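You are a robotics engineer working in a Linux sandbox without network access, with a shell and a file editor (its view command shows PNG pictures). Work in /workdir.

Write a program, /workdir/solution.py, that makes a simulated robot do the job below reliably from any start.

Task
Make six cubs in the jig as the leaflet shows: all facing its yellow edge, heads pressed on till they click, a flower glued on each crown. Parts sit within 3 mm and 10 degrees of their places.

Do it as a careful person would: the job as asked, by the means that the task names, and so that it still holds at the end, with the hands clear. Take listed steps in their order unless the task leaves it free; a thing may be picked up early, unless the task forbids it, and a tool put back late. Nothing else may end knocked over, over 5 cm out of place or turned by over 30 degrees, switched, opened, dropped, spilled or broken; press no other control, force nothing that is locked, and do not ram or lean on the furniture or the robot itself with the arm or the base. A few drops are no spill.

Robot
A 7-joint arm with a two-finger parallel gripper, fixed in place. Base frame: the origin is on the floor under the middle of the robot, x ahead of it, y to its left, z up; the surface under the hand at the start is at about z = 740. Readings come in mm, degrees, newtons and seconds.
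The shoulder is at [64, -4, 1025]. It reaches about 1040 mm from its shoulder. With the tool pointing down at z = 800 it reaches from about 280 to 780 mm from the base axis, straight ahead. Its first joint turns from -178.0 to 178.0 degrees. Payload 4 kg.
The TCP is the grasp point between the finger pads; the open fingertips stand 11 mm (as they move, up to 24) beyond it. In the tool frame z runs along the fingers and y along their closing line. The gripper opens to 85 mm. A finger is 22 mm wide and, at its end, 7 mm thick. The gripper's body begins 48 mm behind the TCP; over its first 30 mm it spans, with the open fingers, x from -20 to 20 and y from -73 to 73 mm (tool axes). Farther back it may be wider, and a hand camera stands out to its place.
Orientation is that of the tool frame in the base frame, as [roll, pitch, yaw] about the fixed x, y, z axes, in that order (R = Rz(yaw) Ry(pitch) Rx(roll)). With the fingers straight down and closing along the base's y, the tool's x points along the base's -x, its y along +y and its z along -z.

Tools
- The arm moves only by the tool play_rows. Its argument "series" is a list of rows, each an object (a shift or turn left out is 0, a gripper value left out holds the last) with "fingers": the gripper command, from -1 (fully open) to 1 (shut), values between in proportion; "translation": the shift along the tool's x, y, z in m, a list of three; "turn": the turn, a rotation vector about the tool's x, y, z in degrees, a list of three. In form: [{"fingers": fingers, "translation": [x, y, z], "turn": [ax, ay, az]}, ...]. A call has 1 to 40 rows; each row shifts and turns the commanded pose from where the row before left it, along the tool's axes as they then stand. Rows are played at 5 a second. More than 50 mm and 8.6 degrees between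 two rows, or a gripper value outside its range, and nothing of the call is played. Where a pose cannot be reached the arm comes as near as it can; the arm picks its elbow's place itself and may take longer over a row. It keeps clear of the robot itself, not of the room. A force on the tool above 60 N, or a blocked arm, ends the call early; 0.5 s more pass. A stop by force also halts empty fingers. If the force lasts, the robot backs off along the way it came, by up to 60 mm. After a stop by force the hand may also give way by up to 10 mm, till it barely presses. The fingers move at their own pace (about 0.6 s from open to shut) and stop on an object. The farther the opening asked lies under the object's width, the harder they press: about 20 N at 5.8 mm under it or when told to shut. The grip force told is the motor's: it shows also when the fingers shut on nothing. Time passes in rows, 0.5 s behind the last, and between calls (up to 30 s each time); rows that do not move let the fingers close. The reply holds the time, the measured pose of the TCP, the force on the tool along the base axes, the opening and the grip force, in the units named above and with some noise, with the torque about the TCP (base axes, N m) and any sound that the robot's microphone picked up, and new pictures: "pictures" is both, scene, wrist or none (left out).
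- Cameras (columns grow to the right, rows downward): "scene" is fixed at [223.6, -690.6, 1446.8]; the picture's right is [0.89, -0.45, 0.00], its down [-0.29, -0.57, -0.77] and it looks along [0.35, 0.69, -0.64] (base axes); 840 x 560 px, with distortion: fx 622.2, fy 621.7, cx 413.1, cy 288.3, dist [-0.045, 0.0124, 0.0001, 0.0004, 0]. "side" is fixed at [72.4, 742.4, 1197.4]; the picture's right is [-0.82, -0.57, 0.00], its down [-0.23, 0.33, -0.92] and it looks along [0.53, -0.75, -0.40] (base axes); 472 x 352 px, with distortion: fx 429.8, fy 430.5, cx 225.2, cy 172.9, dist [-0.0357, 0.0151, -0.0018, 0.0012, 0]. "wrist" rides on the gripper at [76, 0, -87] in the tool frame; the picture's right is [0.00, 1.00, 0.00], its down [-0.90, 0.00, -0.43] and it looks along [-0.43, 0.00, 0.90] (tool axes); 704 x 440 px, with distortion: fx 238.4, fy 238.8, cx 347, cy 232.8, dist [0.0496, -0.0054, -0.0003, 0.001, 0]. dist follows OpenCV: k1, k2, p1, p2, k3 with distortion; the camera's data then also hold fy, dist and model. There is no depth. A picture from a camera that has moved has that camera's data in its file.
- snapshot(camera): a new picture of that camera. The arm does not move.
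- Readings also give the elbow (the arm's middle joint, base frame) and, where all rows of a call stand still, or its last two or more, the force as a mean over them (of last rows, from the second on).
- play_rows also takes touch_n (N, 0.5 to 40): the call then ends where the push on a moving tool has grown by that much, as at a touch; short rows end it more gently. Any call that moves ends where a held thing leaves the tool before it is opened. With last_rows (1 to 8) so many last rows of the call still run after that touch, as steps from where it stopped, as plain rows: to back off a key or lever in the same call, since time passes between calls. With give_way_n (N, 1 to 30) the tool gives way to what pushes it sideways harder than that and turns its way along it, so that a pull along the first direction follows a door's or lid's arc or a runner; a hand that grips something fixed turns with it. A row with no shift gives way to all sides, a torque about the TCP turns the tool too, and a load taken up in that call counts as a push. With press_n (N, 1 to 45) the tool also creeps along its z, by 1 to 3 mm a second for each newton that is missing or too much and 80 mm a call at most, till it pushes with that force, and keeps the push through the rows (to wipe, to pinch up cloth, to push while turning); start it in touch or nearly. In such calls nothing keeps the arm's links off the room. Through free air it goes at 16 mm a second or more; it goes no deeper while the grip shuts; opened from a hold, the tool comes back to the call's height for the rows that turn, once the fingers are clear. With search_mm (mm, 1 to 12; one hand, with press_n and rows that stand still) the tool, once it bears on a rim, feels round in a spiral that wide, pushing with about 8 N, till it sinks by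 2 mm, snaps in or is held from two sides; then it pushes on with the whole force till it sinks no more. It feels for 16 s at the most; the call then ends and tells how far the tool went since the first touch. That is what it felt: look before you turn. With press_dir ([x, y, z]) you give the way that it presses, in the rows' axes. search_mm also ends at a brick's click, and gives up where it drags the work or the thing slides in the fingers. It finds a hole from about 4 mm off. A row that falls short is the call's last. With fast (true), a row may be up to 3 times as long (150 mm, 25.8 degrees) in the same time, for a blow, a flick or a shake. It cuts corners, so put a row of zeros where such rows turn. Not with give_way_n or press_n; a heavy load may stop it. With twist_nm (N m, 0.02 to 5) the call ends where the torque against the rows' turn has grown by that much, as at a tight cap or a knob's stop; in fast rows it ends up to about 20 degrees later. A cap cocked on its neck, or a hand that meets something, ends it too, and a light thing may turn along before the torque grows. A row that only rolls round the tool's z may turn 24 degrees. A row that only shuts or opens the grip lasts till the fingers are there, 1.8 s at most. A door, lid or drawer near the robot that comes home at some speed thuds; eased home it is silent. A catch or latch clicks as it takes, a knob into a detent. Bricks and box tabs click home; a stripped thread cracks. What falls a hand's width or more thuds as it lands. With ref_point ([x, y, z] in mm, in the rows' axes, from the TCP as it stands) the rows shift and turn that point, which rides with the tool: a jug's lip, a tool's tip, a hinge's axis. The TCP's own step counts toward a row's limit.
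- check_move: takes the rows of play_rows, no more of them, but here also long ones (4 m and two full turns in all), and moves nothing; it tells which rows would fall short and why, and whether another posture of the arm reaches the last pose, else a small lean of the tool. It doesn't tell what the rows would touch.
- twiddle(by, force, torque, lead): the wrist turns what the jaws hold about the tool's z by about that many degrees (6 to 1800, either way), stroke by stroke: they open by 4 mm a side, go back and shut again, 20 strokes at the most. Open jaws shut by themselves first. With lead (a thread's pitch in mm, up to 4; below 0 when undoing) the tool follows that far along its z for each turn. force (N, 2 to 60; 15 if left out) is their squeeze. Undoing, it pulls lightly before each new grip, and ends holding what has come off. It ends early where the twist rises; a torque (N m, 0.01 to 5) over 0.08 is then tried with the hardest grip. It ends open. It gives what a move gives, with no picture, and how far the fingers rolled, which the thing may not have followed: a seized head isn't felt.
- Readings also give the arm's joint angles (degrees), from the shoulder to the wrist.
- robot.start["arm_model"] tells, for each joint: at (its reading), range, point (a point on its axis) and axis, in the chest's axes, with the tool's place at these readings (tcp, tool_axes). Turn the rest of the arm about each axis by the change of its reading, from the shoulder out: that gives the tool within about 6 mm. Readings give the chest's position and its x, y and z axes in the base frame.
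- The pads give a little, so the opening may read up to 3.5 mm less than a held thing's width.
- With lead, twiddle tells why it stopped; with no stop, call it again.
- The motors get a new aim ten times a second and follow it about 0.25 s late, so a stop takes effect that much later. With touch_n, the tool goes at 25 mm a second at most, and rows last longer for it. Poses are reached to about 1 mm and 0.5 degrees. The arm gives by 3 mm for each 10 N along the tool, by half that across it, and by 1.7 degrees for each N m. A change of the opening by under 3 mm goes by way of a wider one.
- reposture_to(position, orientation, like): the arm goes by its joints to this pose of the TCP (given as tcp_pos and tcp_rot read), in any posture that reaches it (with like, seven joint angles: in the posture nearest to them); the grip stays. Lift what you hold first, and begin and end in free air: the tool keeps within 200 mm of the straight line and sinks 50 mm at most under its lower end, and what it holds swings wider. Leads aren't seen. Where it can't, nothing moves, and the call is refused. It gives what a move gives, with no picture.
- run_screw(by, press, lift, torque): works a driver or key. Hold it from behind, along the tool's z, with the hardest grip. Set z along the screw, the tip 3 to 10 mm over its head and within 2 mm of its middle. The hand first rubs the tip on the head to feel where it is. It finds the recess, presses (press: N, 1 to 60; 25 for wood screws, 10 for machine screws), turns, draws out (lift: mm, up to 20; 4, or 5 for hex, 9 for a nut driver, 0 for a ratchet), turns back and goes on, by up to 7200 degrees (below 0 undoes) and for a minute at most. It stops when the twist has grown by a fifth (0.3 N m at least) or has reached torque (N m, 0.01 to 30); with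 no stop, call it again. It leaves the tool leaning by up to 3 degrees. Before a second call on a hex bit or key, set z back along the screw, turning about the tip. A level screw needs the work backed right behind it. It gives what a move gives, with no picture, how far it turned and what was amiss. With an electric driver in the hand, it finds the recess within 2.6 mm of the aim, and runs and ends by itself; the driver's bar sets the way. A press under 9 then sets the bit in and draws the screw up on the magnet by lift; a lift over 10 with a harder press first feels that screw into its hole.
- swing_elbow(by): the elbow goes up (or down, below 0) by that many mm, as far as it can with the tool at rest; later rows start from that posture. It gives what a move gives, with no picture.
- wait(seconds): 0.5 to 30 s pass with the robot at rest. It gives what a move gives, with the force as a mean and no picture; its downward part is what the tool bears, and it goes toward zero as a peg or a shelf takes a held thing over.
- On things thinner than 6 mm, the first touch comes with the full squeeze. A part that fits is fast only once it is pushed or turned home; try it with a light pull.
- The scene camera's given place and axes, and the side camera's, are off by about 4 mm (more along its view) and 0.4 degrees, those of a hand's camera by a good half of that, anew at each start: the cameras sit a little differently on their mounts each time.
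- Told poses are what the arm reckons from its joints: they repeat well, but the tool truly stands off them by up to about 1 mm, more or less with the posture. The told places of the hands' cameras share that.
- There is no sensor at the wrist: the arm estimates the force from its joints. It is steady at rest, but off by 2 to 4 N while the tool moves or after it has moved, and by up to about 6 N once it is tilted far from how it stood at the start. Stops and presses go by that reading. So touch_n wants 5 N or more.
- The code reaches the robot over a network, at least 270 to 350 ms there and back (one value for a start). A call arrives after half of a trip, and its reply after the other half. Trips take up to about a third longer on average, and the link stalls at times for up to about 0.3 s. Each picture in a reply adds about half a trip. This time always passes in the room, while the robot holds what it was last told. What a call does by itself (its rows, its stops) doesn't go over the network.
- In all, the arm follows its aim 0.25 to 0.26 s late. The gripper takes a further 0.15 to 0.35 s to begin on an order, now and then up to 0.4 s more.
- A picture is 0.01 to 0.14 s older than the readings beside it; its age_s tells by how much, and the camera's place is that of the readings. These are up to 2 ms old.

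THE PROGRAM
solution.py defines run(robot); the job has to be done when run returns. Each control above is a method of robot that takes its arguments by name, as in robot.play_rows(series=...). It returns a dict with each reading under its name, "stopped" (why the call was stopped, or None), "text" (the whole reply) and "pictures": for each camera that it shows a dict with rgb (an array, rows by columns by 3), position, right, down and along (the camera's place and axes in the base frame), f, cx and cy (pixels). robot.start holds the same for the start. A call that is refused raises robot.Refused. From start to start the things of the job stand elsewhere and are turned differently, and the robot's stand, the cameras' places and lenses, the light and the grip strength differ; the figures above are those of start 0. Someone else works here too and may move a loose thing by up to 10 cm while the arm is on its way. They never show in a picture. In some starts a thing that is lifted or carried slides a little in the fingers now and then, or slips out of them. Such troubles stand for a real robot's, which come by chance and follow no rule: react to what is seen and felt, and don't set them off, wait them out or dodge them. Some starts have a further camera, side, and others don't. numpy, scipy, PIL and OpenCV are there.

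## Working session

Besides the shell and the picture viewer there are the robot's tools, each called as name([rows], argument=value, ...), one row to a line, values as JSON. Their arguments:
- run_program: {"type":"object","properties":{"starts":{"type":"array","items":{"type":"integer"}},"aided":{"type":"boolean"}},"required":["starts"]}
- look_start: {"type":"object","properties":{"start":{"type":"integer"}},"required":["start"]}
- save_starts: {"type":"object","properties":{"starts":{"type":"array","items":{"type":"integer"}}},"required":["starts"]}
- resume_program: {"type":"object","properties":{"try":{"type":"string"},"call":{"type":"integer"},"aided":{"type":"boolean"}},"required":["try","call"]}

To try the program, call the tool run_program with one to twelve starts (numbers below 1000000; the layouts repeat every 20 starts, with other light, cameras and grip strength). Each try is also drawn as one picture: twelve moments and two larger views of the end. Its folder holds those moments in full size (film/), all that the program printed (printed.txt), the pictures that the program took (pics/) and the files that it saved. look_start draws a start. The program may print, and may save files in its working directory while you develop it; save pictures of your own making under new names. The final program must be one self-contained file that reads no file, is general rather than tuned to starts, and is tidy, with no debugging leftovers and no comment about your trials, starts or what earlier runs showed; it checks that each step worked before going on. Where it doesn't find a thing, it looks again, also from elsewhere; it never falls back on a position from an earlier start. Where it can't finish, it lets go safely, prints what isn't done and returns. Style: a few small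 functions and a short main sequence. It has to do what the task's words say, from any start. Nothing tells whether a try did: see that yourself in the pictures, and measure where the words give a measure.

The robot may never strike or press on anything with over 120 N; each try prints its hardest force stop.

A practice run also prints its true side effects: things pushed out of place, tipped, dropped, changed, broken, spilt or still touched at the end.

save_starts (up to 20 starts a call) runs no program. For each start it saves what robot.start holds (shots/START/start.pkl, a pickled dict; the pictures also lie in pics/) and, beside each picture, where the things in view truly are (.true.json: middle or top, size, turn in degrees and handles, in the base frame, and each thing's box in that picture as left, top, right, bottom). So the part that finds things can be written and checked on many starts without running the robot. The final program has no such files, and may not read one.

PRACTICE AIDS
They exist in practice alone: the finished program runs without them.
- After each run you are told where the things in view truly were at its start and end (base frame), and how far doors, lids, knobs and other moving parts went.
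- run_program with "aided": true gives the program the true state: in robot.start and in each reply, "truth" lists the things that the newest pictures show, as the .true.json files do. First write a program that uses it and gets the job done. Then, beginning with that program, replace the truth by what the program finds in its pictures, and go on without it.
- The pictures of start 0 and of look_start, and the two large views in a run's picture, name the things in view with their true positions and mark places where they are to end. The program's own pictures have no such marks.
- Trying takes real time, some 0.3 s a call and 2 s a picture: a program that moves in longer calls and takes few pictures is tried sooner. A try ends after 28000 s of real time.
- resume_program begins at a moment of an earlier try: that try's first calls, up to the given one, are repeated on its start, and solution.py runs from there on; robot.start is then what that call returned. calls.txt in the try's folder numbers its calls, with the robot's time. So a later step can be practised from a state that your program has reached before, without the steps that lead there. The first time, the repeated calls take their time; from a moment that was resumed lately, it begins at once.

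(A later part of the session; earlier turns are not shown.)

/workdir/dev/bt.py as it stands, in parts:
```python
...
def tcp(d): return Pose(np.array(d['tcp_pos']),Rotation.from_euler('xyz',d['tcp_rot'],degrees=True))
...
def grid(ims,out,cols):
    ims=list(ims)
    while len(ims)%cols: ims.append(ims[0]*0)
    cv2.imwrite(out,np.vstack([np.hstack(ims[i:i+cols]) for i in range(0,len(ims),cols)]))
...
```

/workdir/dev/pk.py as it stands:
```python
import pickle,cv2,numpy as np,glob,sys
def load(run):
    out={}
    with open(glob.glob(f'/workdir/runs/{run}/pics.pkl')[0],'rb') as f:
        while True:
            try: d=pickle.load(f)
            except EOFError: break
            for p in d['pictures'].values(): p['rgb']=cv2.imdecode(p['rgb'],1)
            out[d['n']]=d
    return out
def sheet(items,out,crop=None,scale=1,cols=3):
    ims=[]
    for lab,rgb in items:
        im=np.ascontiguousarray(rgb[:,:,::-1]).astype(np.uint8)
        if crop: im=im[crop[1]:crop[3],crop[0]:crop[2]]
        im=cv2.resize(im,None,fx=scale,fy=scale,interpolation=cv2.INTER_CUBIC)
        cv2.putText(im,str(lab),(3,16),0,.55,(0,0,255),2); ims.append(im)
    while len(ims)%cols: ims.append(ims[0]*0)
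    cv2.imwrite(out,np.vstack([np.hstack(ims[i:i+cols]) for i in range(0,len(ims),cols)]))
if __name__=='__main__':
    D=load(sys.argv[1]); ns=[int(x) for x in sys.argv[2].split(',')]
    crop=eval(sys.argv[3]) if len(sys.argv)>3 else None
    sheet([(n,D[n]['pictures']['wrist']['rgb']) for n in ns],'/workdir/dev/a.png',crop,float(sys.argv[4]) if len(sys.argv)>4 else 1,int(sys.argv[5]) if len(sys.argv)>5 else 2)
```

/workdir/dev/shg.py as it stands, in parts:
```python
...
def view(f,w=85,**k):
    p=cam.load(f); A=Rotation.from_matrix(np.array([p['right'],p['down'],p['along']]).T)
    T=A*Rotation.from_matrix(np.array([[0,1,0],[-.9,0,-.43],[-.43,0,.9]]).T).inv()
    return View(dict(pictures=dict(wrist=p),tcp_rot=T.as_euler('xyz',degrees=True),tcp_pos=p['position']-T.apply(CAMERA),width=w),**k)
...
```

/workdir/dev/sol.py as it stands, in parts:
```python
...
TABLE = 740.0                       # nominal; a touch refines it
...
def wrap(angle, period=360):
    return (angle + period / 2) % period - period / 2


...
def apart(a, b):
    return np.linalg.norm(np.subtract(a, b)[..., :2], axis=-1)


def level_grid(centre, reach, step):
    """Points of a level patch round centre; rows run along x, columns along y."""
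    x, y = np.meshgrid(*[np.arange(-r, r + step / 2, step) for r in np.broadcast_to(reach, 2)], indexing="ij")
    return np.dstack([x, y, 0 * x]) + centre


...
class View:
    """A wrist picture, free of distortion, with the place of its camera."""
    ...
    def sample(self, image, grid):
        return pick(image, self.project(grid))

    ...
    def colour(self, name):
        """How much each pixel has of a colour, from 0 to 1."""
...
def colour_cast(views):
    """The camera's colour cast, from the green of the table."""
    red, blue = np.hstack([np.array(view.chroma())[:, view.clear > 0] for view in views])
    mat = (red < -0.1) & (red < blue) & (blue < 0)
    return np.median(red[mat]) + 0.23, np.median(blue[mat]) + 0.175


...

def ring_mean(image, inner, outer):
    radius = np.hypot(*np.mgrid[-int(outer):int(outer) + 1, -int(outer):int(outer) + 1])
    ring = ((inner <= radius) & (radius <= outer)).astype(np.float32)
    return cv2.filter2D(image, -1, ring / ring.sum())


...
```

```bash
cd /workdir/runs; cat > /workdir/dev/f.sh <<'EOF'
#!/bin/bash
awk -v a=$2 -v b=$3 '/^[0-9]+ t/{n=$1} n>=a&&n<=b' /workdir/runs/$1/dbg.txt | sed -E 's/np.float64//g; s/np\.//g; s/array//g; s/ q \[[^]]*\]//; s/ +/ /g; s/<add_next//; s/\[ /[/g; s/\.( |\])/\1/g' | cut -c1-${4:-170}
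EOF
chmod +x /workdir/dev/f.sh; for r in 018_* 015_*; do echo $r $(grep -m1 'feel<get_b' $r/dbg.txt | grep -oP '\[[^]]*\]' | sed -n '1p;3p' | tr -s ' ') '|' $(grep 'feel<add_body' $r/dbg.txt | grep -oP 'n\d+ \[[^]]*\]' | awk '{print $NF}' | tr -d ']') '|' $(grep 'feel<add_head' $r/dbg.txt | grep -oP 'n\d+ \[[^]]*\]' | awk '{print $NF}'| tr -d ']') $(grep -m1 'chest' $r/calls.txt); done; /workdir/dev/f.sh 018_start11 22 60 | grep -v "look<\|take<"
```

```text
018_start10 [428.7 139.5 767. ] [ 0. -0. 2.] | 803.3 802.7 802.5 803.5 803.4 | 806.9 808.4 808.7 808.2 807.5 809.1
018_start11 [576.1 80.7 767.8] [-0. -1. 1.] | 803.7 803.2 803.2 803.5 803.4 802.8 | 811.5 809.7 810.7 810.6
018_start12 [ 424.2 -115.4 763.8] [-2. 0. 3.] | 800.8 801.8 801.7 803.9 801.3 803.5 | 805.5 805.2 804.9 806.2 805.5 806.6
018_start13 [432.9 139.9 763.7] [-1. 1. 2.] | 800.7 800.4 800.6 800.6 800.6 800.8 | 806.3 805.3 805.6 805.5 806.3
018_start14 [ 428. -112.1 763.9] [1. 2. 3.] | 803.8 800.6 800.9 801.5 801.5 800.9 | 805.9 806.3 805.6 806.3 805.8
018_start15 [428.4 4.6 764.2] [-0. 0. 1.] | 802.1 801.8 801.3 801.4 801.8 | 806.4 806.1 806.5 806.3 807.5 807.8
018_start16 [427.5 71.4 763.7] [-1. 1. 3.] | 800.5 801.7 800.8 800.9 801.3 803.2 | 806.2
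018_start17 [428.1 -12. 764.7] [ 0. -1. 1.] | 801.8 801.6 801.3 801.3 801.5 | 808.1 807.6 807.7 807.6 806.7 805.8
018_start18 [432.2 60.2 763.9] [-1. 2. 0.] | 801.1 801.4 801.2 801.4 800.8 802.9 | 806.2 805.6 806.1 805.9
018_start24 [ 428. -167.9 764.3] [ 1. -1. -0.] | 802.3 801.6 801.8 802.2 801.4 | 806.8 807.2 806.1 805.8 805.5
018_start7 [428.5 -35.5 763.6] [ 1. -1. 2.] | 801.6 801.3 801.7 801.2 800.6 800.5 | 805.6 805.8 804.8 805.8 805.3
018_start8 [575.7 -16.3 777.6] [1. 1. 2.] | |
015_start2 [431.4 84.7 764.4] [-0. 0. 1.] | 802.2 | 806.8 805.4
015_start3 [428.1 155.1 763.8] [ 0. -2. 3.] | 801.1 800.8 | 805.7 805.4
015_start4 [ 428.1 -111.9 763.7] [3. 3. 2.] | 801.4 | 806.2 805.8
015_start5 [391.3 91.7 764.1] [-0. 0. 2.] | 800.9 800.8 | 806.6 806.5
22 t81 recover n3 [726.3 208.8 863.9] [180 -8 16] F [1 -1 0] w 8.2 0.1 
 fit examine body [735.9 212.7 760.8] yaw -31.5 lean 0.0 share 0.71 | true [737.0, 212.0, 755.0] yaw -31 tilt 0 err [-0.1 0.1 5.8] -0
 choose_grip [(([735.6, 212.7, 793.5]), (-1.5), 8), False_]
 fit take body [736.1 212.8 759.3] yaw -31.2 lean 0.0 share 0.51 | true [737.0, 212.0, 755.0] yaw -31 tilt 0 err [0 0.2 4.3] -0
 held body [-2 0.5 33.6] tilt 0 rel yaw -30
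 held body [-2.1 0.3 33.5] tilt 0 rel yaw -30
29 t96 carry<set_down<fetch n8 [580.9 78.5 810.8] [-180 -8 8] F [-0 -0 0] w 8.8 24.9 
 held body [-1.2 -0 32.9] tilt 0 rel yaw -30
30 t98 feel<set_down<fetch n3 [581.5 79.4 792.4] [-180 -8 8] F [-1 -0 1] w 8.8 25.0 STOP 
 held body [-0.9 -0 33.6] tilt 0 rel yaw -30
31 t99 grip<let_go<set_down n1 [581.3 78.7 792.7] [-180 -8 8] F [-1 0 1] w 20.1 0.0 
 fit examine body [582.4 79.7 760.8] yaw -22.0 lean 0.0 share 0.61 | true [584.0, 79.0, 759.0] yaw -22 tilt 0 err [-0.5 0.3 1.8] -0
 choose_grip [(([582.4, 79.7, 792.2]), (86.0), 0), True_]
 fit take body [582.8 79.6 763.9] yaw -22.1 lean 0.0 share 0.39 | true [584.0, 79.0, 759.0] yaw -22 tilt 0 err [-0.2 0.2 4.9] -0
 SETBACK the fingers missed the body
38 t115 recover n3 [583.1 79.8 811 ] [180 0 86] F [1 -1 1] w 4.1 0.1 stopped in row 3: the held thing left the tool; the commande 
 SETBACK stopped in row 3: the held thing left the tool; the commanded pose is now the measured one
39 t116 recover n3 [582 79.4 864.1] [180 0 86] F [-1 0 -0] w 8.2 0.0 
 fit examine body [582.8 79.1 760.8] yaw -21.2 lean 0.0 share 0.58 | true [585.0, 79.0, 759.0] yaw -22 tilt 0 err [-1.2 -0.3 1.8] 1
 choose_grip [(([582 , 82 , 792.2]), (104.8), 0), True_]
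 fit take body [583.4 79.3 764.5] yaw -21.7 lean 0.0 share 0.42 | true [585.0, 79.0, 759.0] yaw -22 tilt 0 err [-0.5 -0.1 5.5] 0
 held body [-3.4 -0.1 35.1] tilt 1 rel yaw -126
 held body [-3.5 0.1 34.2] tilt 1 rel yaw -126
46 t138 carry<line_up<add_body n24 [544.4 -176.8 824.9] [180 0 -54] F [0 -1 0] w 8.8 24.7 
 held body [-3.5 0.2 34.9] tilt 1 rel yaw -126
 fit see_held body [542.4 -173.4 795.3] yaw -178.5 lean 0.4 share 0.33 | true [542.0, -174.0, 790.0] yaw -180 tilt 1 err [-0.7 0.6 5.3] 1
47 t139 add_body n1 [544.2 -177.7 812.8] [180 0 -55] F [-0 -1 1] w 8.8 24.9 
 held body [-4.1 -0.4 34.8] tilt 1 rel yaw -126
48 t141 feel<add_body n2 [545.5 -177.9 803.7] [-180 0 -55] F [1 -1 1] w 8.8 24.8 STOP 
 held body [-3.7 0.4 34.7] tilt 0 rel yaw -126
49 t142 grip<let_go<add_body n1 [545 -178.6 803.7] [-180 0 -55] F [2 -1 -1] w 20.1 0.0 
 fit check body [542.9 -174.4 772.8] yaw 178.7 lean 0.0 share 0.45 | true [543.0, -175.0, 769.0] yaw 179 tilt 0 err [-1.2 0.6 3.8] -0
 fit examine body [467.4 162.7 760.8] yaw 73.9 lean 0.0 share 0.68 | true [468.0, 164.0, 755.0] yaw 74 tilt 0 err [-0.3 -0.2 5.8] -0
 choose_grip [(([467.4, 162.7, 792.2]), (7.9), 0), True_]
 fit take body [467.5 162.9 758.6] yaw 73.5 lean 0.0 share 0.51 | true [468.0, 164.0, 755.0] yaw 74 tilt 0 err [-0.2 -0.1 3.6] -0
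 held body [1.3 -1.5 34.1] tilt 0 rel yaw 66
 held body [1.7 -0.3 34.6] tilt 0 rel yaw 67
57 t162 carry<line_up<add_body n18 [543.2 -110.7 828.5] [180 0 114] F [0 -1 1] w 8.8 24.8 
 held body [2.1 -0.5 34.5] tilt 0 rel yaw 66
 fit see_held body [542.6 -109.3 798 ] yaw 179.2 lean 0.1 share 0.45 | true [542.0, -109.0, 794.0] yaw -180 tilt 0 err [-0.5 -0.3 4 ] -1
58 t164 add_body n1 [543.6 -110.9 816.3] [180 0 114] F [0 -1 1] w 8.8 25.0 
 held body [1.5 -1.1 34.3] tilt 0 rel yaw 67
59 t165 feel<add_body n2 [543.8 -111.6 803.2] [180 0 114] F [0 -0 3] w 8.8 24.7 
 held body [1.9 -0.1 34.2] tilt 0 rel yaw 67
60 t166 grip<let_go<add_body n1 [543.8 -111.5 802 ] [180 0 114] F [1 0 1] w 19.7 0.1 
```

```bash
cd /workdir/dev; cat > c2.py <<'EOF'
from bt import *
import glob,sys
for run in sorted(glob.glob('/workdir/runs/'+sys.argv[1])):
    run=run.split('/')[-1]; D=load(run); out=[]
    for n,d in D.items():
        if d['where'][:3]==['look','let_go','add_flower']:
            T=tcp(d); tr=d['truth']
            F=[t for t in tr if 'flower' in t['name'] and apart(t['centre'],T.place)<15 and t['centre'][2]>800]
            H=[t for t in tr if 'head' in t['name'] and apart(t['centre'],T.place)<15]
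            if F and H:
                f,h=F[0],H[0]; e=np.array(f['centre'])-h['centre']-[1.1,0,0]
                out.append(f"{n}:({e[0]:.0f},{e[1]:.0f},{e[2]:.0f} y{wrap(f['yaw']+90,72):.0f} t{f['tilt']})")
    print(run[4:],*out)
EOF
python c2.py '018*'; ./f.sh 018_start14 226 252
```

```text
start10 326:(2,-1,18 y-1 t1) 461:(1,-2,18 y1 t1) 494:(3,0,18 y-3 t1) 526:(4,0,18 y-2 t1)
start11 271:(3,0,18 y-1 t0) 317:(4,0,18 y-1 t0) 361:(4,-2,18 y1 t1) 406:(4,-2,18 y1 t1) 449:(2,1,18 y2 t1)
start12 254:(1,0,18 y0 t1) 286:(2,-2,18 y0 t1) 415:(-0,1,18 y1 t0) 448:(-0,1,18 y0 t1)
start13 272:(-0,-1,18 y-1 t1) 316:(-0,1,18 y-1 t1) 348:(2,0,18 y1 t1) 436:(-0,0,18 y0 t1)
start14 292:(1,1,18 y-1 t1) 357:(3,1,18 y-2 t1) 400:(-0,0,18 y0 t1) 444:(1,0,18 y-1 t0)
start15 268:(1,-1,18 y0 t0) 333:(1,1,18 y-1 t0) 377:(2,-1,18 y-1 t0) 453:(2,2,18 y1 t1)
start16
start17 247:(2,0,18 y0 t0) 376:(1,-1,18 y0 t2) 419:(1,0,18 y0 t1) 473:(2,0,18 y-36 t179)
start18
start24 261:(-1,0,18 y0 t1) 336:(2,0,18 y-1 t0) 369:(1,-1,18 y0 t1) 403:(1,0,18 y0 t1)
start7 248:(1,0,18 y-1 t1) 280:(2,1,18 y-2 t1) 318:(1,0,18 y0 t0) 398:(1,1,18 y0 t1)
start8
226 t589 dab<add_flower n1 [538.8 -175.7 903.3] [180 27 177] F [2 2 0] w 36.5 7.3 
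227 t591 feel<dab<add_flower n6 [539.2 -176.1 893.8] [180 27 177] F [1 1 0] w 36.5 7.1 STOP 
228 t594 look<return_bottle<dab n12 [754.9 -348.1 944.1] [-179 28 166] F [-1 1 -1] w 36.5 7.5 
 fit see_held bottle [763 -351.1 931.9] yaw -14.6 lean 1.0 share 0.44 
229 t596 return_bottle<dab<add_flower n1 [754.5 -348.5 903.3] [-178 29 166] F [1 3 1] w 36.5 7.1 
230 t598 feel<return_bottle<dab n5 [754.1 -348.6 853.7] [-178 29 166] F [2 -0 3] w 36.5 7.8 
231 t600 grip<return_bottle<dab n1 [753.4 -347.6 852.3] [-179 29 166] F [0 2 -1] w 60.5 0.1 
232 t601 return_bottle<dab<add_flower n4 [674.9 -324.4 1000.9] [-179 29 166] F [0 2 -0] w 60.5 0.0 
233 t609 reposture<add_flower n0 [465.2 -104.4 990.2] [-180 0 -13] F [1 -1 0] w 60.5 0.0 
234 t611 look<take<add_flower n6 [465.3 -104 821 ] [180 0 -19] F [0 1 2] w 30.4 0.1 
 fit take flower [465 -104.2 744.6] yaw -0.4 lean 0.0 share 0.54 | true [465.0, -103.0, 744.0] yaw 144 tilt 0 err [0 -1.2 0.6] -0
235 t612 take<add_flower n1 [465.3 -103.8 796.6] [180 0 -18] F [-0 2 2] w 30.4 0.1 
236 t614 feel<take<add_flower n4 [465.2 -103.8 763.5] [180 0 -18] F [1 2 2] w 30.4 0.6 STOP 
237 t616 take<add_flower n1 [464.8 -104.6 764.7] [180 0 -18] F [2 2 -0] w 30.4 0.0 
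238 t617 grip<take<add_flower n1 [464.8 -104.7 764.7] [180 0 -18] F [1 2 -0] w 19.5 21.6 
 held ower [-0.7 0.5 20.7] tilt 0 rel yaw 162
239 t618 take<add_flower n3 [465.1 -104.7 789.1] [180 0 -18] F [0 2 -1] w 19.5 21.6 
 held ower [-0 0.3 20.1] tilt 0 rel yaw 162
240 t621 carry<line_up<add_flower n10 [544.8 -175.6 855.5] [180 0 19] F [0 2 -0] w 19.5 21.9 
 held ower [0.1 0.4 20.5] tilt 0 rel yaw 161
 fit see_held flower [544.8 -176.8 834.6] yaw 35.8 lean 0.1 share 0.65 | true [545.0, -176.0, 835.0] yaw -180 tilt 0 err [-0.2 -0.8 -0.4] -0
241 t623 add_flower n1 [545.3 -174.4 838.3] [180 0 19] F [1 1 1] w 19.5 21.6 
 held ower [-0.2 -0.5 20.3] tilt 0 rel yaw 162
242 t624 feel<add_flower n2 [545.5 -174.7 829.5] [180 0 19] F [0 1 2] w 19.5 22.2 STOP 
 held ower [-0.6 0.1 20.5] tilt 0 rel yaw 162
243 t625 press<add_flower n1 [545.9 -174.7 829.2] [180 0 19] F [-1 1 9] w 19.5 22.0 
 held ower [-0 0.2 20.2] tilt 0 rel yaw 162
244 t634 wait<add_flower n0 [546 -174.9 829.2] [180 -0 19] F [-1 1 9] w 19.5 21.7 
 held ower [-0.1 -0 20.2] tilt 0 rel yaw 162
245 t635 look<add_flower n3 [544.3 -173.6 829.7] [180 0 19] F [1 0 0] w 19.5 22.0 
 held ower [-0.4 0.2 20.7] tilt 0 rel yaw 162
 fit add_flower head [544.4 -174.8 790.9] yaw -178.3 lean 0.0 share 0.39 
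246 t636 look<add_flower n3 [544.2 -173.8 833.9] [180 0 19] F [1 0 -1] w 19.5 21.3 
 held ower [-0.3 0.1 20.9] tilt 0 rel yaw 162
 fit add_flower head [544.4 -174.8 796.1] yaw -178.3 lean 0.0 share 0.37 
247 t638 feel<add_flower n1 [544.7 -173.9 829.6] [180 0 19] F [1 1 3] w 19.5 21.3 
 held ower [0.3 0.2 20.6] tilt 0 rel yaw 162
248 t639 grip<let_go<add_flower n1 [544.3 -173.8 829.3] [180 0 19] F [2 0 1] w 30.7 0.0 
249 t641 look<let_go<add_flower n5 [544.1 -173.6 869.3] [180 0 19] F [2 0 -0] w 30.7 0.0 
 fit check flower [544.5 -174.9 809.4] yaw 36.4 lean 0.0 share 0.72 | true [544.0, -174.0, 809.0] yaw -179 tilt 0 err [0.5 -0.9 0.4] -1
250 t644 look<examine<find n10 [596.7 -131 910.8] [180 -10 -12] F [2 0 1] w 85.1 0.1 
 fit examine flower [655.7 -144.3 745.9] yaw 68.0 lean 0.0 share 0.81 | true [656.0, -143.0, 744.0] yaw 69 tilt 0 err [-0.3 -1.3 1.9] -1
 choose_grip [(([658.6, -143.5, 765.6]), (14.0), 0), False]
251 t648 look<take<fetch n10 [657.7 -142.8 820.2] [-180 -0 14] F [0 2 2] w 30.4 0.1 
 fit take flower [655.8 -144.2 744.6] yaw 68.1 lean 0.0 share 0.47 | true [656.0, -143.0, 744.0] yaw 69 tilt 0 err [-0.2 -1.2 0.6] -1
252 t649 take<fetch<add_flower n1 [657.9 -143.2 796.5] [-180 -0 14] F [1 0 1] w 30.4 0.0 
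```

```bash
cd /workdir/dev; ./f.sh 018_start16 143 170 150; echo; ./f.sh 018_start17 198 209 150
```

```text
143 t375 carry<set_down<fetch n22 [543.7 279.9 796.4] [-180 -8 27] F [1 -1 1] w 35.9 19.8 
 held head [-1.7 1.4 17.3] tilt 2 rel yaw -42
144 t377 feel<set_down<fetch n3 [543.8 280.2 776.4] [-180 -8 27] F [-1 -2 2] w 35.9 19.4 STOP 
 held head [-1.1 2.1 17.4] tilt 2 rel yaw -43
145 t379 grip<let_go<set_down n1 [543.4 279 776.3] [-180 -8 27] F [0 -1 2] w 46.8 0.1 
146 t381 look<let_go<set_down n5 [538.7 277 815.7] [-180 -8 27] F [-0 0 0] w 46.8 0.1 
147 t383 look<examine<find n8 [490.9 252.2 910.4] [180 -10 27] F [-1 0 1] w 84.8 0.2 
 fit examine head [543.9 275.5 755.8] yaw -15.3 lean 0.0 share 0.63 | true [544.0, 274.0, 758.0] yaw -14 tilt 0 err [1 1.2 -2.2] -1
 choose_grip [(([549.7, 266.6, 772.2]), (122.7), 45), False_]
148 t390 look<take<fetch n19 [570.7 233.4 810.9] [-180 -45 123] F [3 3 2] w 50.8 0.1 
 fit take head [543.9 275.3 757.9] yaw -14.3 lean 0.0 share 0.62 | true [544.0, 274.0, 758.0] yaw -14 tilt 0 err [1 1 -0.1] -0
149 t391 take<fetch<add_head n1 [562.5 246.3 796.7] [-180 -45 123] F [3 1 -1] w 50.8 0.0 
150 t394 feel<take<fetch n4 [551.5 263.7 778.4] [-180 -45 123] F [0 0 -1] w 50.8 0.1 STOP 
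 SETBACK something is in the way round the head
151 t395 recover n3 [572.9 230.7 816.9] [180 -45 124] F [-0 2 -2] w 54.8 0.1 
152 t398 straighten<find<fetch n4 [556.6 224.3 988.5] [180 -45 124] F [-0 1 -1] w 54.8 0.1 
153 t403 reposture<straighten<find n0 [556.7 224.2 989.2] [180 0 22] F [-1 -2 1] w 54.8 0.1 
154 t406 look<examine<find n7 [491 248.4 911 ] [-180 -10 27] F [-0 -0 0] w 84.8 0.0 
 fit examine head [543.5 276.5 755.7] yaw -13.8 lean 0.0 share 0.56 | true [544.0, 275.0, 758.0] yaw -15 tilt 0 err [0.5 1.2 -2.3] 1
 choose_grip [(([552.7, 284.3, 772.8]), (40.2), 10), False_]
155 t411 look<take<fetch n10 [560.3 290.4 826.9] [-180 10 40] F [0 1 2] w 50.8 0.0 
 fit take head [543.6 276.5 758.5] yaw -15.1 lean 0.0 share 0.45 | true [544.0, 275.0, 758.0] yaw -15 tilt 0 err [0.6 1.2 0.5] -0
156 t412 take<fetch<add_head n1 [557.9 287.6 807.3] [-180 10 39] F [-1 -1 2] w 50.8 0.0 
157 t414 feel<take<fetch n4 [552.9 284.7 775.1] [-180 10 39] F [0 -0 3] w 50.8 0.0 
158 t416 grip<take<fetch n1 [553.2 284.6 775.2] [180 10 39] F [-1 -0 2] w 34.0 19.8 
 held head [-9.9 1.7 19.3] tilt 0 rel yaw -54
159 t418 take<fetch<add_head n3 [552.8 284.2 801 ] [180 10 39] F [1 1 0] w 34.0 19.5 
 held head [-9.4 1.6 19 ] tilt 0 rel yaw -54
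160 t419 carry<set_down<fetch n2 [555.2 286.3 795 ] [180 10 27] F [1 2 2] w 34.0 19.8 
 held head [-10 1.4 19.1] tilt 0 rel yaw -54
161 t421 feel<set_down<fetch n3 [555.6 286.1 775.4] [180 10 27] F [0 0 1] w 34.0 19.4 STOP 
 held head [-9.3 1.4 19.4] tilt 0 rel yaw -54
162 t423 grip<let_go<set_down n1 [555.7 286.2 775.4] [180 10 27] F [0 0 1] w 45.1 0.0 
163 t425 look<let_go<set_down n5 [561.5 289.2 814.7] [180 10 27] F [-1 -1 2] w 45.1 0.1 
164 t428 look<examine<find n9 [490.4 252 910.1] [-180 -10 27] F [-1 1 2] w 85.3 0.1 
 fit examine head [544.6 280.2 755.8] yaw -27.7 lean 0.0 share 0.60 | true [545.0, 279.0, 758.0] yaw -27 tilt 0 err [0.6 0.7 -2.2] -1
 choose_grip [(([553.3, 288.6, 772.8]), (44.3), 10), False_]
165 t432 look<take<fetch n10 [560.2 294.8 826.8] [-180 10 44] F [-1 -1 1] w 51.2 0.0 
 fit take head [544.7 280.3 757.7] yaw -26.4 lean 0.0 share 0.46 | true [545.0, 279.0, 758.0] yaw -27 tilt 0 err [0.7 0.8 -0.3] 1
166 t434 take<fetch<add_head n1 [557.1 292.7 806 ] [180 10 46] F [0 1 1] w 51.2 0.1 
167 t436 feel<take<fetch n4 [553.2 288.4 774.4] [180 10 46] F [0 2 4] w 51.2 0.0 
168 t438 grip<take<fetch n1 [553.6 288.8 774.6] [180 10 46] F [1 1 3] w 34.9 19.8 
 held head [-9.4 0 17.5] tilt 2 rel yaw -72
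169 t439 take<fetch<add_head n3 [553.6 288.4 799.4] [180 10 46] F [-2 -1 0] w 34.9 20.0 
 held head [-9.2 -0.3 17.2] tilt 2 rel yaw -72
170 t441 carry<set_down<fetch n5 [556.4 285.9 796.2] [-180 10 28] F [-0 -0 1] w 34.9 20.0 
 held head [-10 0 18.1] tilt 2 rel yaw -72

198 t514 take<fetch<add_flower n1 [725.3 -337.4 793.8] [-180 -30 8] F [-3 1 -3] w 29.6 0.1 
199 t517 feel<take<fetch n4 [742 -334.7 767.1] [-180 -30 8] F [-4 0 0] w 29.6 0.1 STOP 
200 t518 take<fetch<add_flower n1 [739.7 -336.1 766.8] [-180 -30 8] F [-3 -1 -1] w 29.6 0.0 
201 t520 grip<take<fetch n1 [739.3 -335.2 767.4] [-180 -30 8] F [-2 -0 -1] w 19.6 27.7 
 held ower [-7.4 -0.6 22.7] tilt 0 rel yaw 126
202 t521 take<fetch<add_flower n3 [739.6 -335.1 792.1] [-180 -30 8] F [-3 1 -0] w 19.6 27.8 
 held ower [-6.7 -0.4 22.8] tilt 0 rel yaw 126
203 t524 carry<set_down<fetch n17 [642.7 -228.4 839.4] [-180 -30 -20] F [-2 2 -1] w 0.0 23.7 stopped in row 8: the held thing left the tool; the comma
 SETBACK stopped in row 8: the held thing left the tool; the commanded pose is now the measured one
204 t525 recover n3 [616.5 -223.2 886.7] [-180 -30 -20] F [-1 1 -1] w 4.0 0.0 
205 t528 look<examine<find n12 [706 120.4 911.6] [180 -10 10] F [-1 1 1] w 84.8 0.0 
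 fit examine flower [766.6 133.2 746.7] yaw 56.5 lean 0.0 share 0.79 | true [766.0, 134.0, 744.0] yaw 130 tilt 0 err [0.6 -0.8 2.7] -2
 choose_grip [(([766.4, 133 , 767.7]), (38.5), 8), False_]
206 t532 look<take<fetch n10 [759.9 124.2 821.5] [-180 -8 39] F [-1 1 2] w 30.4 0.0 
 fit take flower [766.6 133.2 745.3] yaw 57.7 lean 0.0 share 0.52 | true [766.0, 134.0, 744.0] yaw 130 tilt 0 err [0.6 -0.8 1.3] -0
207 t534 take<fetch<add_flower n1 [762 126.4 797.3] [-180 -8 40] F [0 0 -0] w 30.4 0.1 
208 t536 feel<take<fetch n4 [765.7 129.3 765.6] [-180 -8 40] F [0 -0 2] w 30.4 0.3 STOP 
209 t537 take<fetch<add_flower n1 [766.7 133.7 766.8] [-180 -8 40] F [-1 -1 1] w 30.4 0.1 
```

```bash
cd /workdir/dev; cat > c3.py <<'EOF'
import re,glob,sys,numpy as np
for f in sorted(glob.glob('/workdir/runs/'+sys.argv[1]+'/dbg.txt')):
    prev=None; n=0; out=[]; cnt=0
    for l in open(f):
        m=re.match(r'(\d+) t\d+ (\S+)',l)
        if m:
            n=int(m[1]); who=m[2]
            if who.startswith('grip'): prev=None
        m=re.match(r'\s+held (\w+) \[(.*?)\] tilt (\d+) rel yaw (-?\d+)',l)
        if m:
            cur=np.array([*map(float,m[2].split()),float(m[3]),float(m[4])])
            if prev is None: cnt+=1
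            if prev is not None and prev[0]==m[1]:
                d=cur-prev[1]; d[4]=(d[4]+180)%360-180
                if abs(d[:3]).max()>1.9 or abs(d[3:]).max()>3: out.append(f"  {n} {who[:22]} {m[1]} {np.round(d,1).tolist()}")
            prev=(m[1],cur)
    print(f.split('/')[-2],cnt,'grips'); print('\n'.join(out))
EOF
python c3.py '018*'
```

```text
018_start10 27 grips
  409 add_flower<add_next ower [-1.3, 0.6, 12.0, -1.0, 1.0]
  410 feel<add_flower<add_ne ower [1.8, -0.2, -11.4, 1.0, -1.0]
  410 feel<add_flower<add_ne ower [-2.5, 1.3, 8.0, -1.0, 1.0]
  411 press<add_flower<add_n ower [2.3, -1.7, -8.4, 1.0, -1.0]
  411 press<add_flower<add_n ower [-2.5, 1.3, 8.0, -1.0, 1.0]
  412 press<add_flower<add_n ower [2.3, -1.5, -8.0, 0.0, -1.0]
  412 press<add_flower<add_n ower [-2.6, 1.3, 8.0, 0.0, 1.0]
  413 wait<add_flower<add_ne ower [2.3, -0.4, -8.0, 0.0, -1.0]
  413 wait<add_flower<add_ne ower [-2.3, 0.3, 8.0, 0.0, 1.0]
  414 look<add_flower<add_ne ower [2.8, -0.1, -8.0, 0.0, 0.0]
  414 look<add_flower<add_ne ower [-2.3, 0.3, 8.0, 0.0, 0.0]
  415 look<add_flower<add_ne ower [2.7, -0.9, -7.6, 0.0, 0.0]
  415 look<add_flower<add_ne ower [-2.6, 1.3, 8.0, 0.0, 0.0]
  416 feel<add_flower<add_ne ower [2.2, -1.5, -8.1, 0.0, 0.0]
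  416 feel<add_flower<add_ne ower [-2.6, 1.3, 8.0, 0.0, 0.0]
018_start11 25 grips
  308 add_flower<add_next ower [1.4, -0.4, 12.1, 0.0, 71.0]
  308 add_flower<add_next ower [-1.3, 0.7, -12.0, 0.0, -71.0]
  309 feel<add_flower<add_ne ower [1.0, -1.0, 7.8, 0.0, 71.0]
  309 feel<add_flower<add_ne ower [-0.3, 0.9, -8.0, 0.0, -71.0]
  310 press<add_flower<add_n ower [0.5, -1.2, 7.8, 0.0, 71.0]
  310 press<add_flower<add_n ower [-1.2, 0.7, -8.0, 0.0, -71.0]
  311 press<add_flower<add_n ower [0.8, -0.8, 8.0, 0.0, 71.0]
  311 press<add_flower<add_n ower [-0.3, 1.0, -8.0, 0.0, -71.0]
  312 wait<add_flower<add_ne ower [-0.1, -1.0, 7.9, 0.0, 71.0]
  312 wait<add_flower<add_ne ower [-0.2, 1.0, -8.0, 0.0, -71.0]
  313 look<add_flower<add_ne ower [0.9, -0.7, 8.1, 0.0, 71.0]
  313 look<add_flower<add_ne ower [-1.2, 0.7, -8.0, 0.0, -71.0]
  314 look<add_flower<add_ne ower [1.6, -0.9, 8.2, 0.0, 71.0]
  314 look<add_flower<add_ne ower [-1.5, 1.6, -8.0, 0.0, -71.0]
  315 feel<add_flower<add_ne ower [0.9, -1.1, 8.0, 0.0, 71.0]
  315 feel<add_flower<add_ne ower [-0.3, 1.0, -8.0, 0.0, -71.0]
  398 add_flower<add_next ower [0.9, 1.1, 11.7, 0.0, -142.0]
  398 add_flower<add_next ower [-0.6, -1.3, -12.0, 0.0, 142.0]
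  399 feel<add_flower<add_ne ower [0.1, 1.2, 8.7, -1.0, -142.0]
  399 feel<add_flower<add_ne ower [-0.7, -1.3, -8.0, 1.0, 142.0]
  400 press<add_flower<add_n ower [0.3, 1.3, 7.8, 0.0, -142.0]
  400 press<add_flower<add_n ower [0.3, -1.0, -8.0, -1.0, 142.0]
  401 wait<add_flower<add_ne ower [-0.6, 1.0, 7.8, 1.0, -142.0]
  401 wait<add_flower<add_ne ower [0.6, -1.9, -8.0, -1.0, 142.0]
  402 look<add_flower<add_ne ower [0.2, 1.5, 8.1, 1.0, -142.0]
  402 look<add_flower<add_ne ower [-0.6, -1.3, -8.0, -1.0, 142.0]
  403 look<add_flower<add_ne ower [-0.2, 1.6, 8.4, 1.0, -142.0]
  403 look<add_flower<add_ne ower [0.3, -1.0, -8.0, -1.0, 142.0]
  404 feel<add_flower<add_ne ower [-0.6, 1.0, 8.1, 1.0, -142.0]
  404 feel<add_flower<add_ne ower [0.4, -1.0, -9.0, -1.0, 142.0]
018_start12 25 grips

018_start13 28 grips
  182 carry<line_up<add_head head [0.0, -0.7, -2.4, 4.0, 1.0]
018_start14 25 grips
  32 carry<line_up<add_body body [-0.5, 0.2, 3.0, 1.0, 9.0]
018_start15 25 grips

018_start16 22 grips
  77 carry<line_up<add_body body [1.4, -0.8, 0.1, 0.0, 7.0]
  238 feel<set_down<fetch head [-0.9, 0.8, -0.3, 1.0, -4.0]
018_start17 28 grips

018_start18 20 grips
  233 take<fetch<add_head head [-0.9, -0.5, 0.0, 3.0, -41.0]
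018_start24 25 grips
  32 carry<line_up<add_body body [2.0, 0.2, 0.2, 0.0, -1.0]
018_start7 25 grips

018_start8 0 grips
```

```bash
cd /workdir/dev; grep -h "fit see_held head" ../runs/018_start18/dbg.txt | sed -E 's/ +/ /g' | cut -c14-170; for r in ../runs/018_*; do echo $(basename $r) $(grep -h "fit see_held head" $r/dbg.txt | grep -oP 'share \K\S+'); done; python pk.py 018_start18 117,129,141,189,200,265 "(232,90,472,330)" 1.7 3 || grep "line_up<add_head" ../runs/018_start18/dbg.txt | cut -c1-10
```

```text
 head [547.3 -75.8 821.1] yaw 178.3 lean 0.1 share 0.34 
 head [546.9 -10.6 821.2] yaw -180.0 lean 0.1 share 0.15 | true [545.0, -11.0, 822.0] yaw -180 tilt 1 err [ 0.8 0.4 -0.8] 0
 head [544.3 -10.8 820.8] yaw 176.3 lean 0.1 share 0.18 | true [543.0, -11.0, 822.0] yaw 179 tilt 4 err [ 0.2 0.3 -1.2] -3
 head [545.5 -12. 821.6] yaw 178.2 lean 0.1 share 0.16 | true [544.0, -12.0, 822.0] yaw -180 tilt 2 err [ 0.4 0. -0.4] -2
 head [544.2 -11. 820.3] yaw 179.1 lean 0.3 share 0.17 | true [543.0, -11.0, 821.0] yaw -180 tilt 2 err [ 0.1 0. -0.7] -1
 head [544.9 -11.5 822. ] yaw 177.1 lean 0.5 share 0.16 | true [543.0, -12.0, 822.0] yaw -180 tilt 4 err [ 0.8 0.6 -0. ] -3
 head [544.4 -11.1 820.6] yaw 179.5 lean 0.4 share 0.20 | true [543.0, -11.0, 821.0] yaw 179 tilt 3 err [ 0.3 -0.1 -0.4] 1
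 head [545.9 51.8 820.5] yaw 178.6 lean 0.1 share 0.18 | true [545.0, 52.0, 821.0] yaw -180 tilt 1 err [-0.2 -0.2 -0.5] -1
 head [547.4 52.2 821.4] yaw 177.7 lean 0.3 share 0.24 | true [546.0, 52.0, 821.0] yaw 179 tilt 2 err [0.3 0.3 0.4] -1
 head [608.4 -75.3 820.1] yaw -179.9 lean 0.3 share 0.31 | true [607.0, -74.0, 820.0] yaw -180 tilt 0 err [ 0.3 -1.3 0.1] 0
 head [609.2 -10.9 821.6] yaw 178.0 lean 0.2 share 0.24 | true [607.0, -11.0, 822.0] yaw 179 tilt 3 err [ 1.1 0.2 -0.4] -1
 head [608.4 55.5 822.1] yaw 179.7 lean 0.1 share 0.16 
 head [608.6 53.9 821.4] yaw 178.1 lean 0.1 share 0.19 
 head [607.4 52.7 820.7] yaw 179.3 lean 0.1 share 0.14 
 head [609.2 53.6 820.6] yaw 178.7 lean 0.2 share 0.16 
 head [608. 54.2 820.7] yaw 179.9 lean 0.3 share 0.19 
 head [608. 52.8 820.2] yaw 178.6 lean 0.4 share 0.14 
018_start10 0.27 0.40 0.42 0.36 0.36 0.40
018_start11 0.31 0.36 0.30 0.28 0.31 0.38
018_start12 0.39 0.38 0.38 0.39 0.47 0.34
018_start13 0.35 0.25 0.33 0.39 0.13 0.16 0.25 0.20
018_start14 0.35 0.31 0.24 0.34 0.35 0.38
018_start15 0.40 0.29 0.24 0.31 0.36 0.41
018_start16 0.35
018_start17 0.36 0.30 0.41 0.35 0.34 0.31
018_start18 0.34 0.15 0.18 0.16 0.17 0.16 0.20 0.18 0.24 0.31 0.24 0.16 0.19 0.14 0.16 0.19 0.14
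018_start24 0.44 0.45 0.40 0.37 0.27 0.28
018_start7 0.33 0.23 0.38 0.33 0.25 0.47
018_start8
118 t313 c
129 t341 c
141 t370 c
153 t400 c
165 t431 c
177 t460 c
189 t489 c
200 t519 c
212 t548 c
223 t578 c
244 t630 c
265 t681 c
277 t710 c
289 t739 c
301 t768 c
313 t796 c
325 t825 cTraceback (most recent call last):
  File "/workdir/dev/pk.py", line 23, in <module>
    sheet([(n,D[n]['pictures']['wrist']['rgb']) for n in ns],'/workdir/dev/a.png',crop,float(sys.argv[4]) if len(sys.argv)>4 else 1,int(sys.argv[5]) if len(sys.argv)>5 else 2)
              ~^^^
KeyError: 117
```

```bash
cd /workdir/dev; python pk.py 018_start18 118,129,212,265 "(212,110,492,330)" 2 2
```

```text
(no output)
```

View /workdir/dev/a.png

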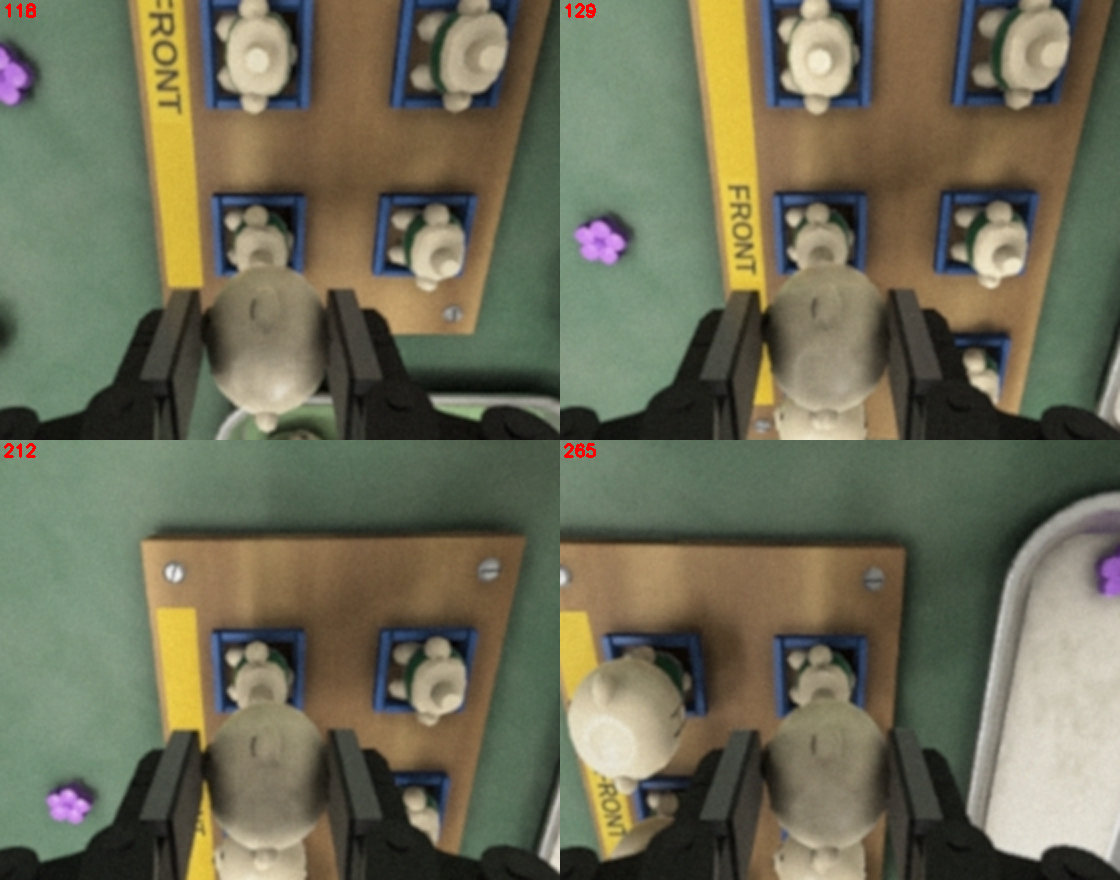

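```bash
cd /workdir/dev; cp sol.py sol_v3.py; python - <<'EOF'
s=open('sol.py').read()
s=s.replace('''    red, blue = np.hstack([np.array(view.chroma())[:, view.clear > 0] for view in views])
    mat = (red < -0.1) & (red < blue) & (blue < 0)
    return np.median(red[mat]) + 0.23, np.median(blue[mat]) + 0.175
''','''    grid = level_grid([600, 0, TABLE], (200, 400), 4)
    chroma = np.vstack([view.sample(np.dstack(view.chroma()), grid)[view.sample(view.clear, grid) == 1] for view in views])
    mat = abs(chroma - np.median(chroma, axis=0)).max(axis=1) < 0.08
    return np.median(chroma[mat], axis=0) + [0.215, 0.17]
''')
s=s.replace('''def ring_mean(''','''def seen_mostly(views, colour, grid):
    shares, clear = (sum(view.sample(image(view), grid) for view in views)
                     for image in (lambda view: view.colour(colour), lambda view: view.clear))
    return shares / (clear + 0.01)


def ring_mean(''')
open('sol.py','w').write(s)
EOF
cat > c4.py <<'EOF'
from bt import *
import glob
ims=[]
for run in sorted(glob.glob('/workdir/runs/018_*')):
    run=run.split('/')[-1]
    D=load(run); V=[View(D[n],(0,0),np.zeros(6)) for n in range(2,10)]
    t=colour_cast(V)
    for v in V: v.tint=t
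    g=level_grid([600,0,740],(400,600),4)
    m=seen_mostly(V,'green',g); lab,n=ndimage.label(m>0.7); big=lab==np.bincount(lab[lab>0]).argmax()
    im=np.dstack([m*160,m*160+big*95,m*160]).astype(np.uint8); im=cv2.resize(im,None,fx=1.3,fy=1.3)
    cv2.putText(im,run[9:]+str(np.round(t,2)),(2,14),0,.5,(0,0,255),2); ims.append(im)
grid(ims,'a.png',3)
EOF
python c4.py
```

```text
(no output)
```

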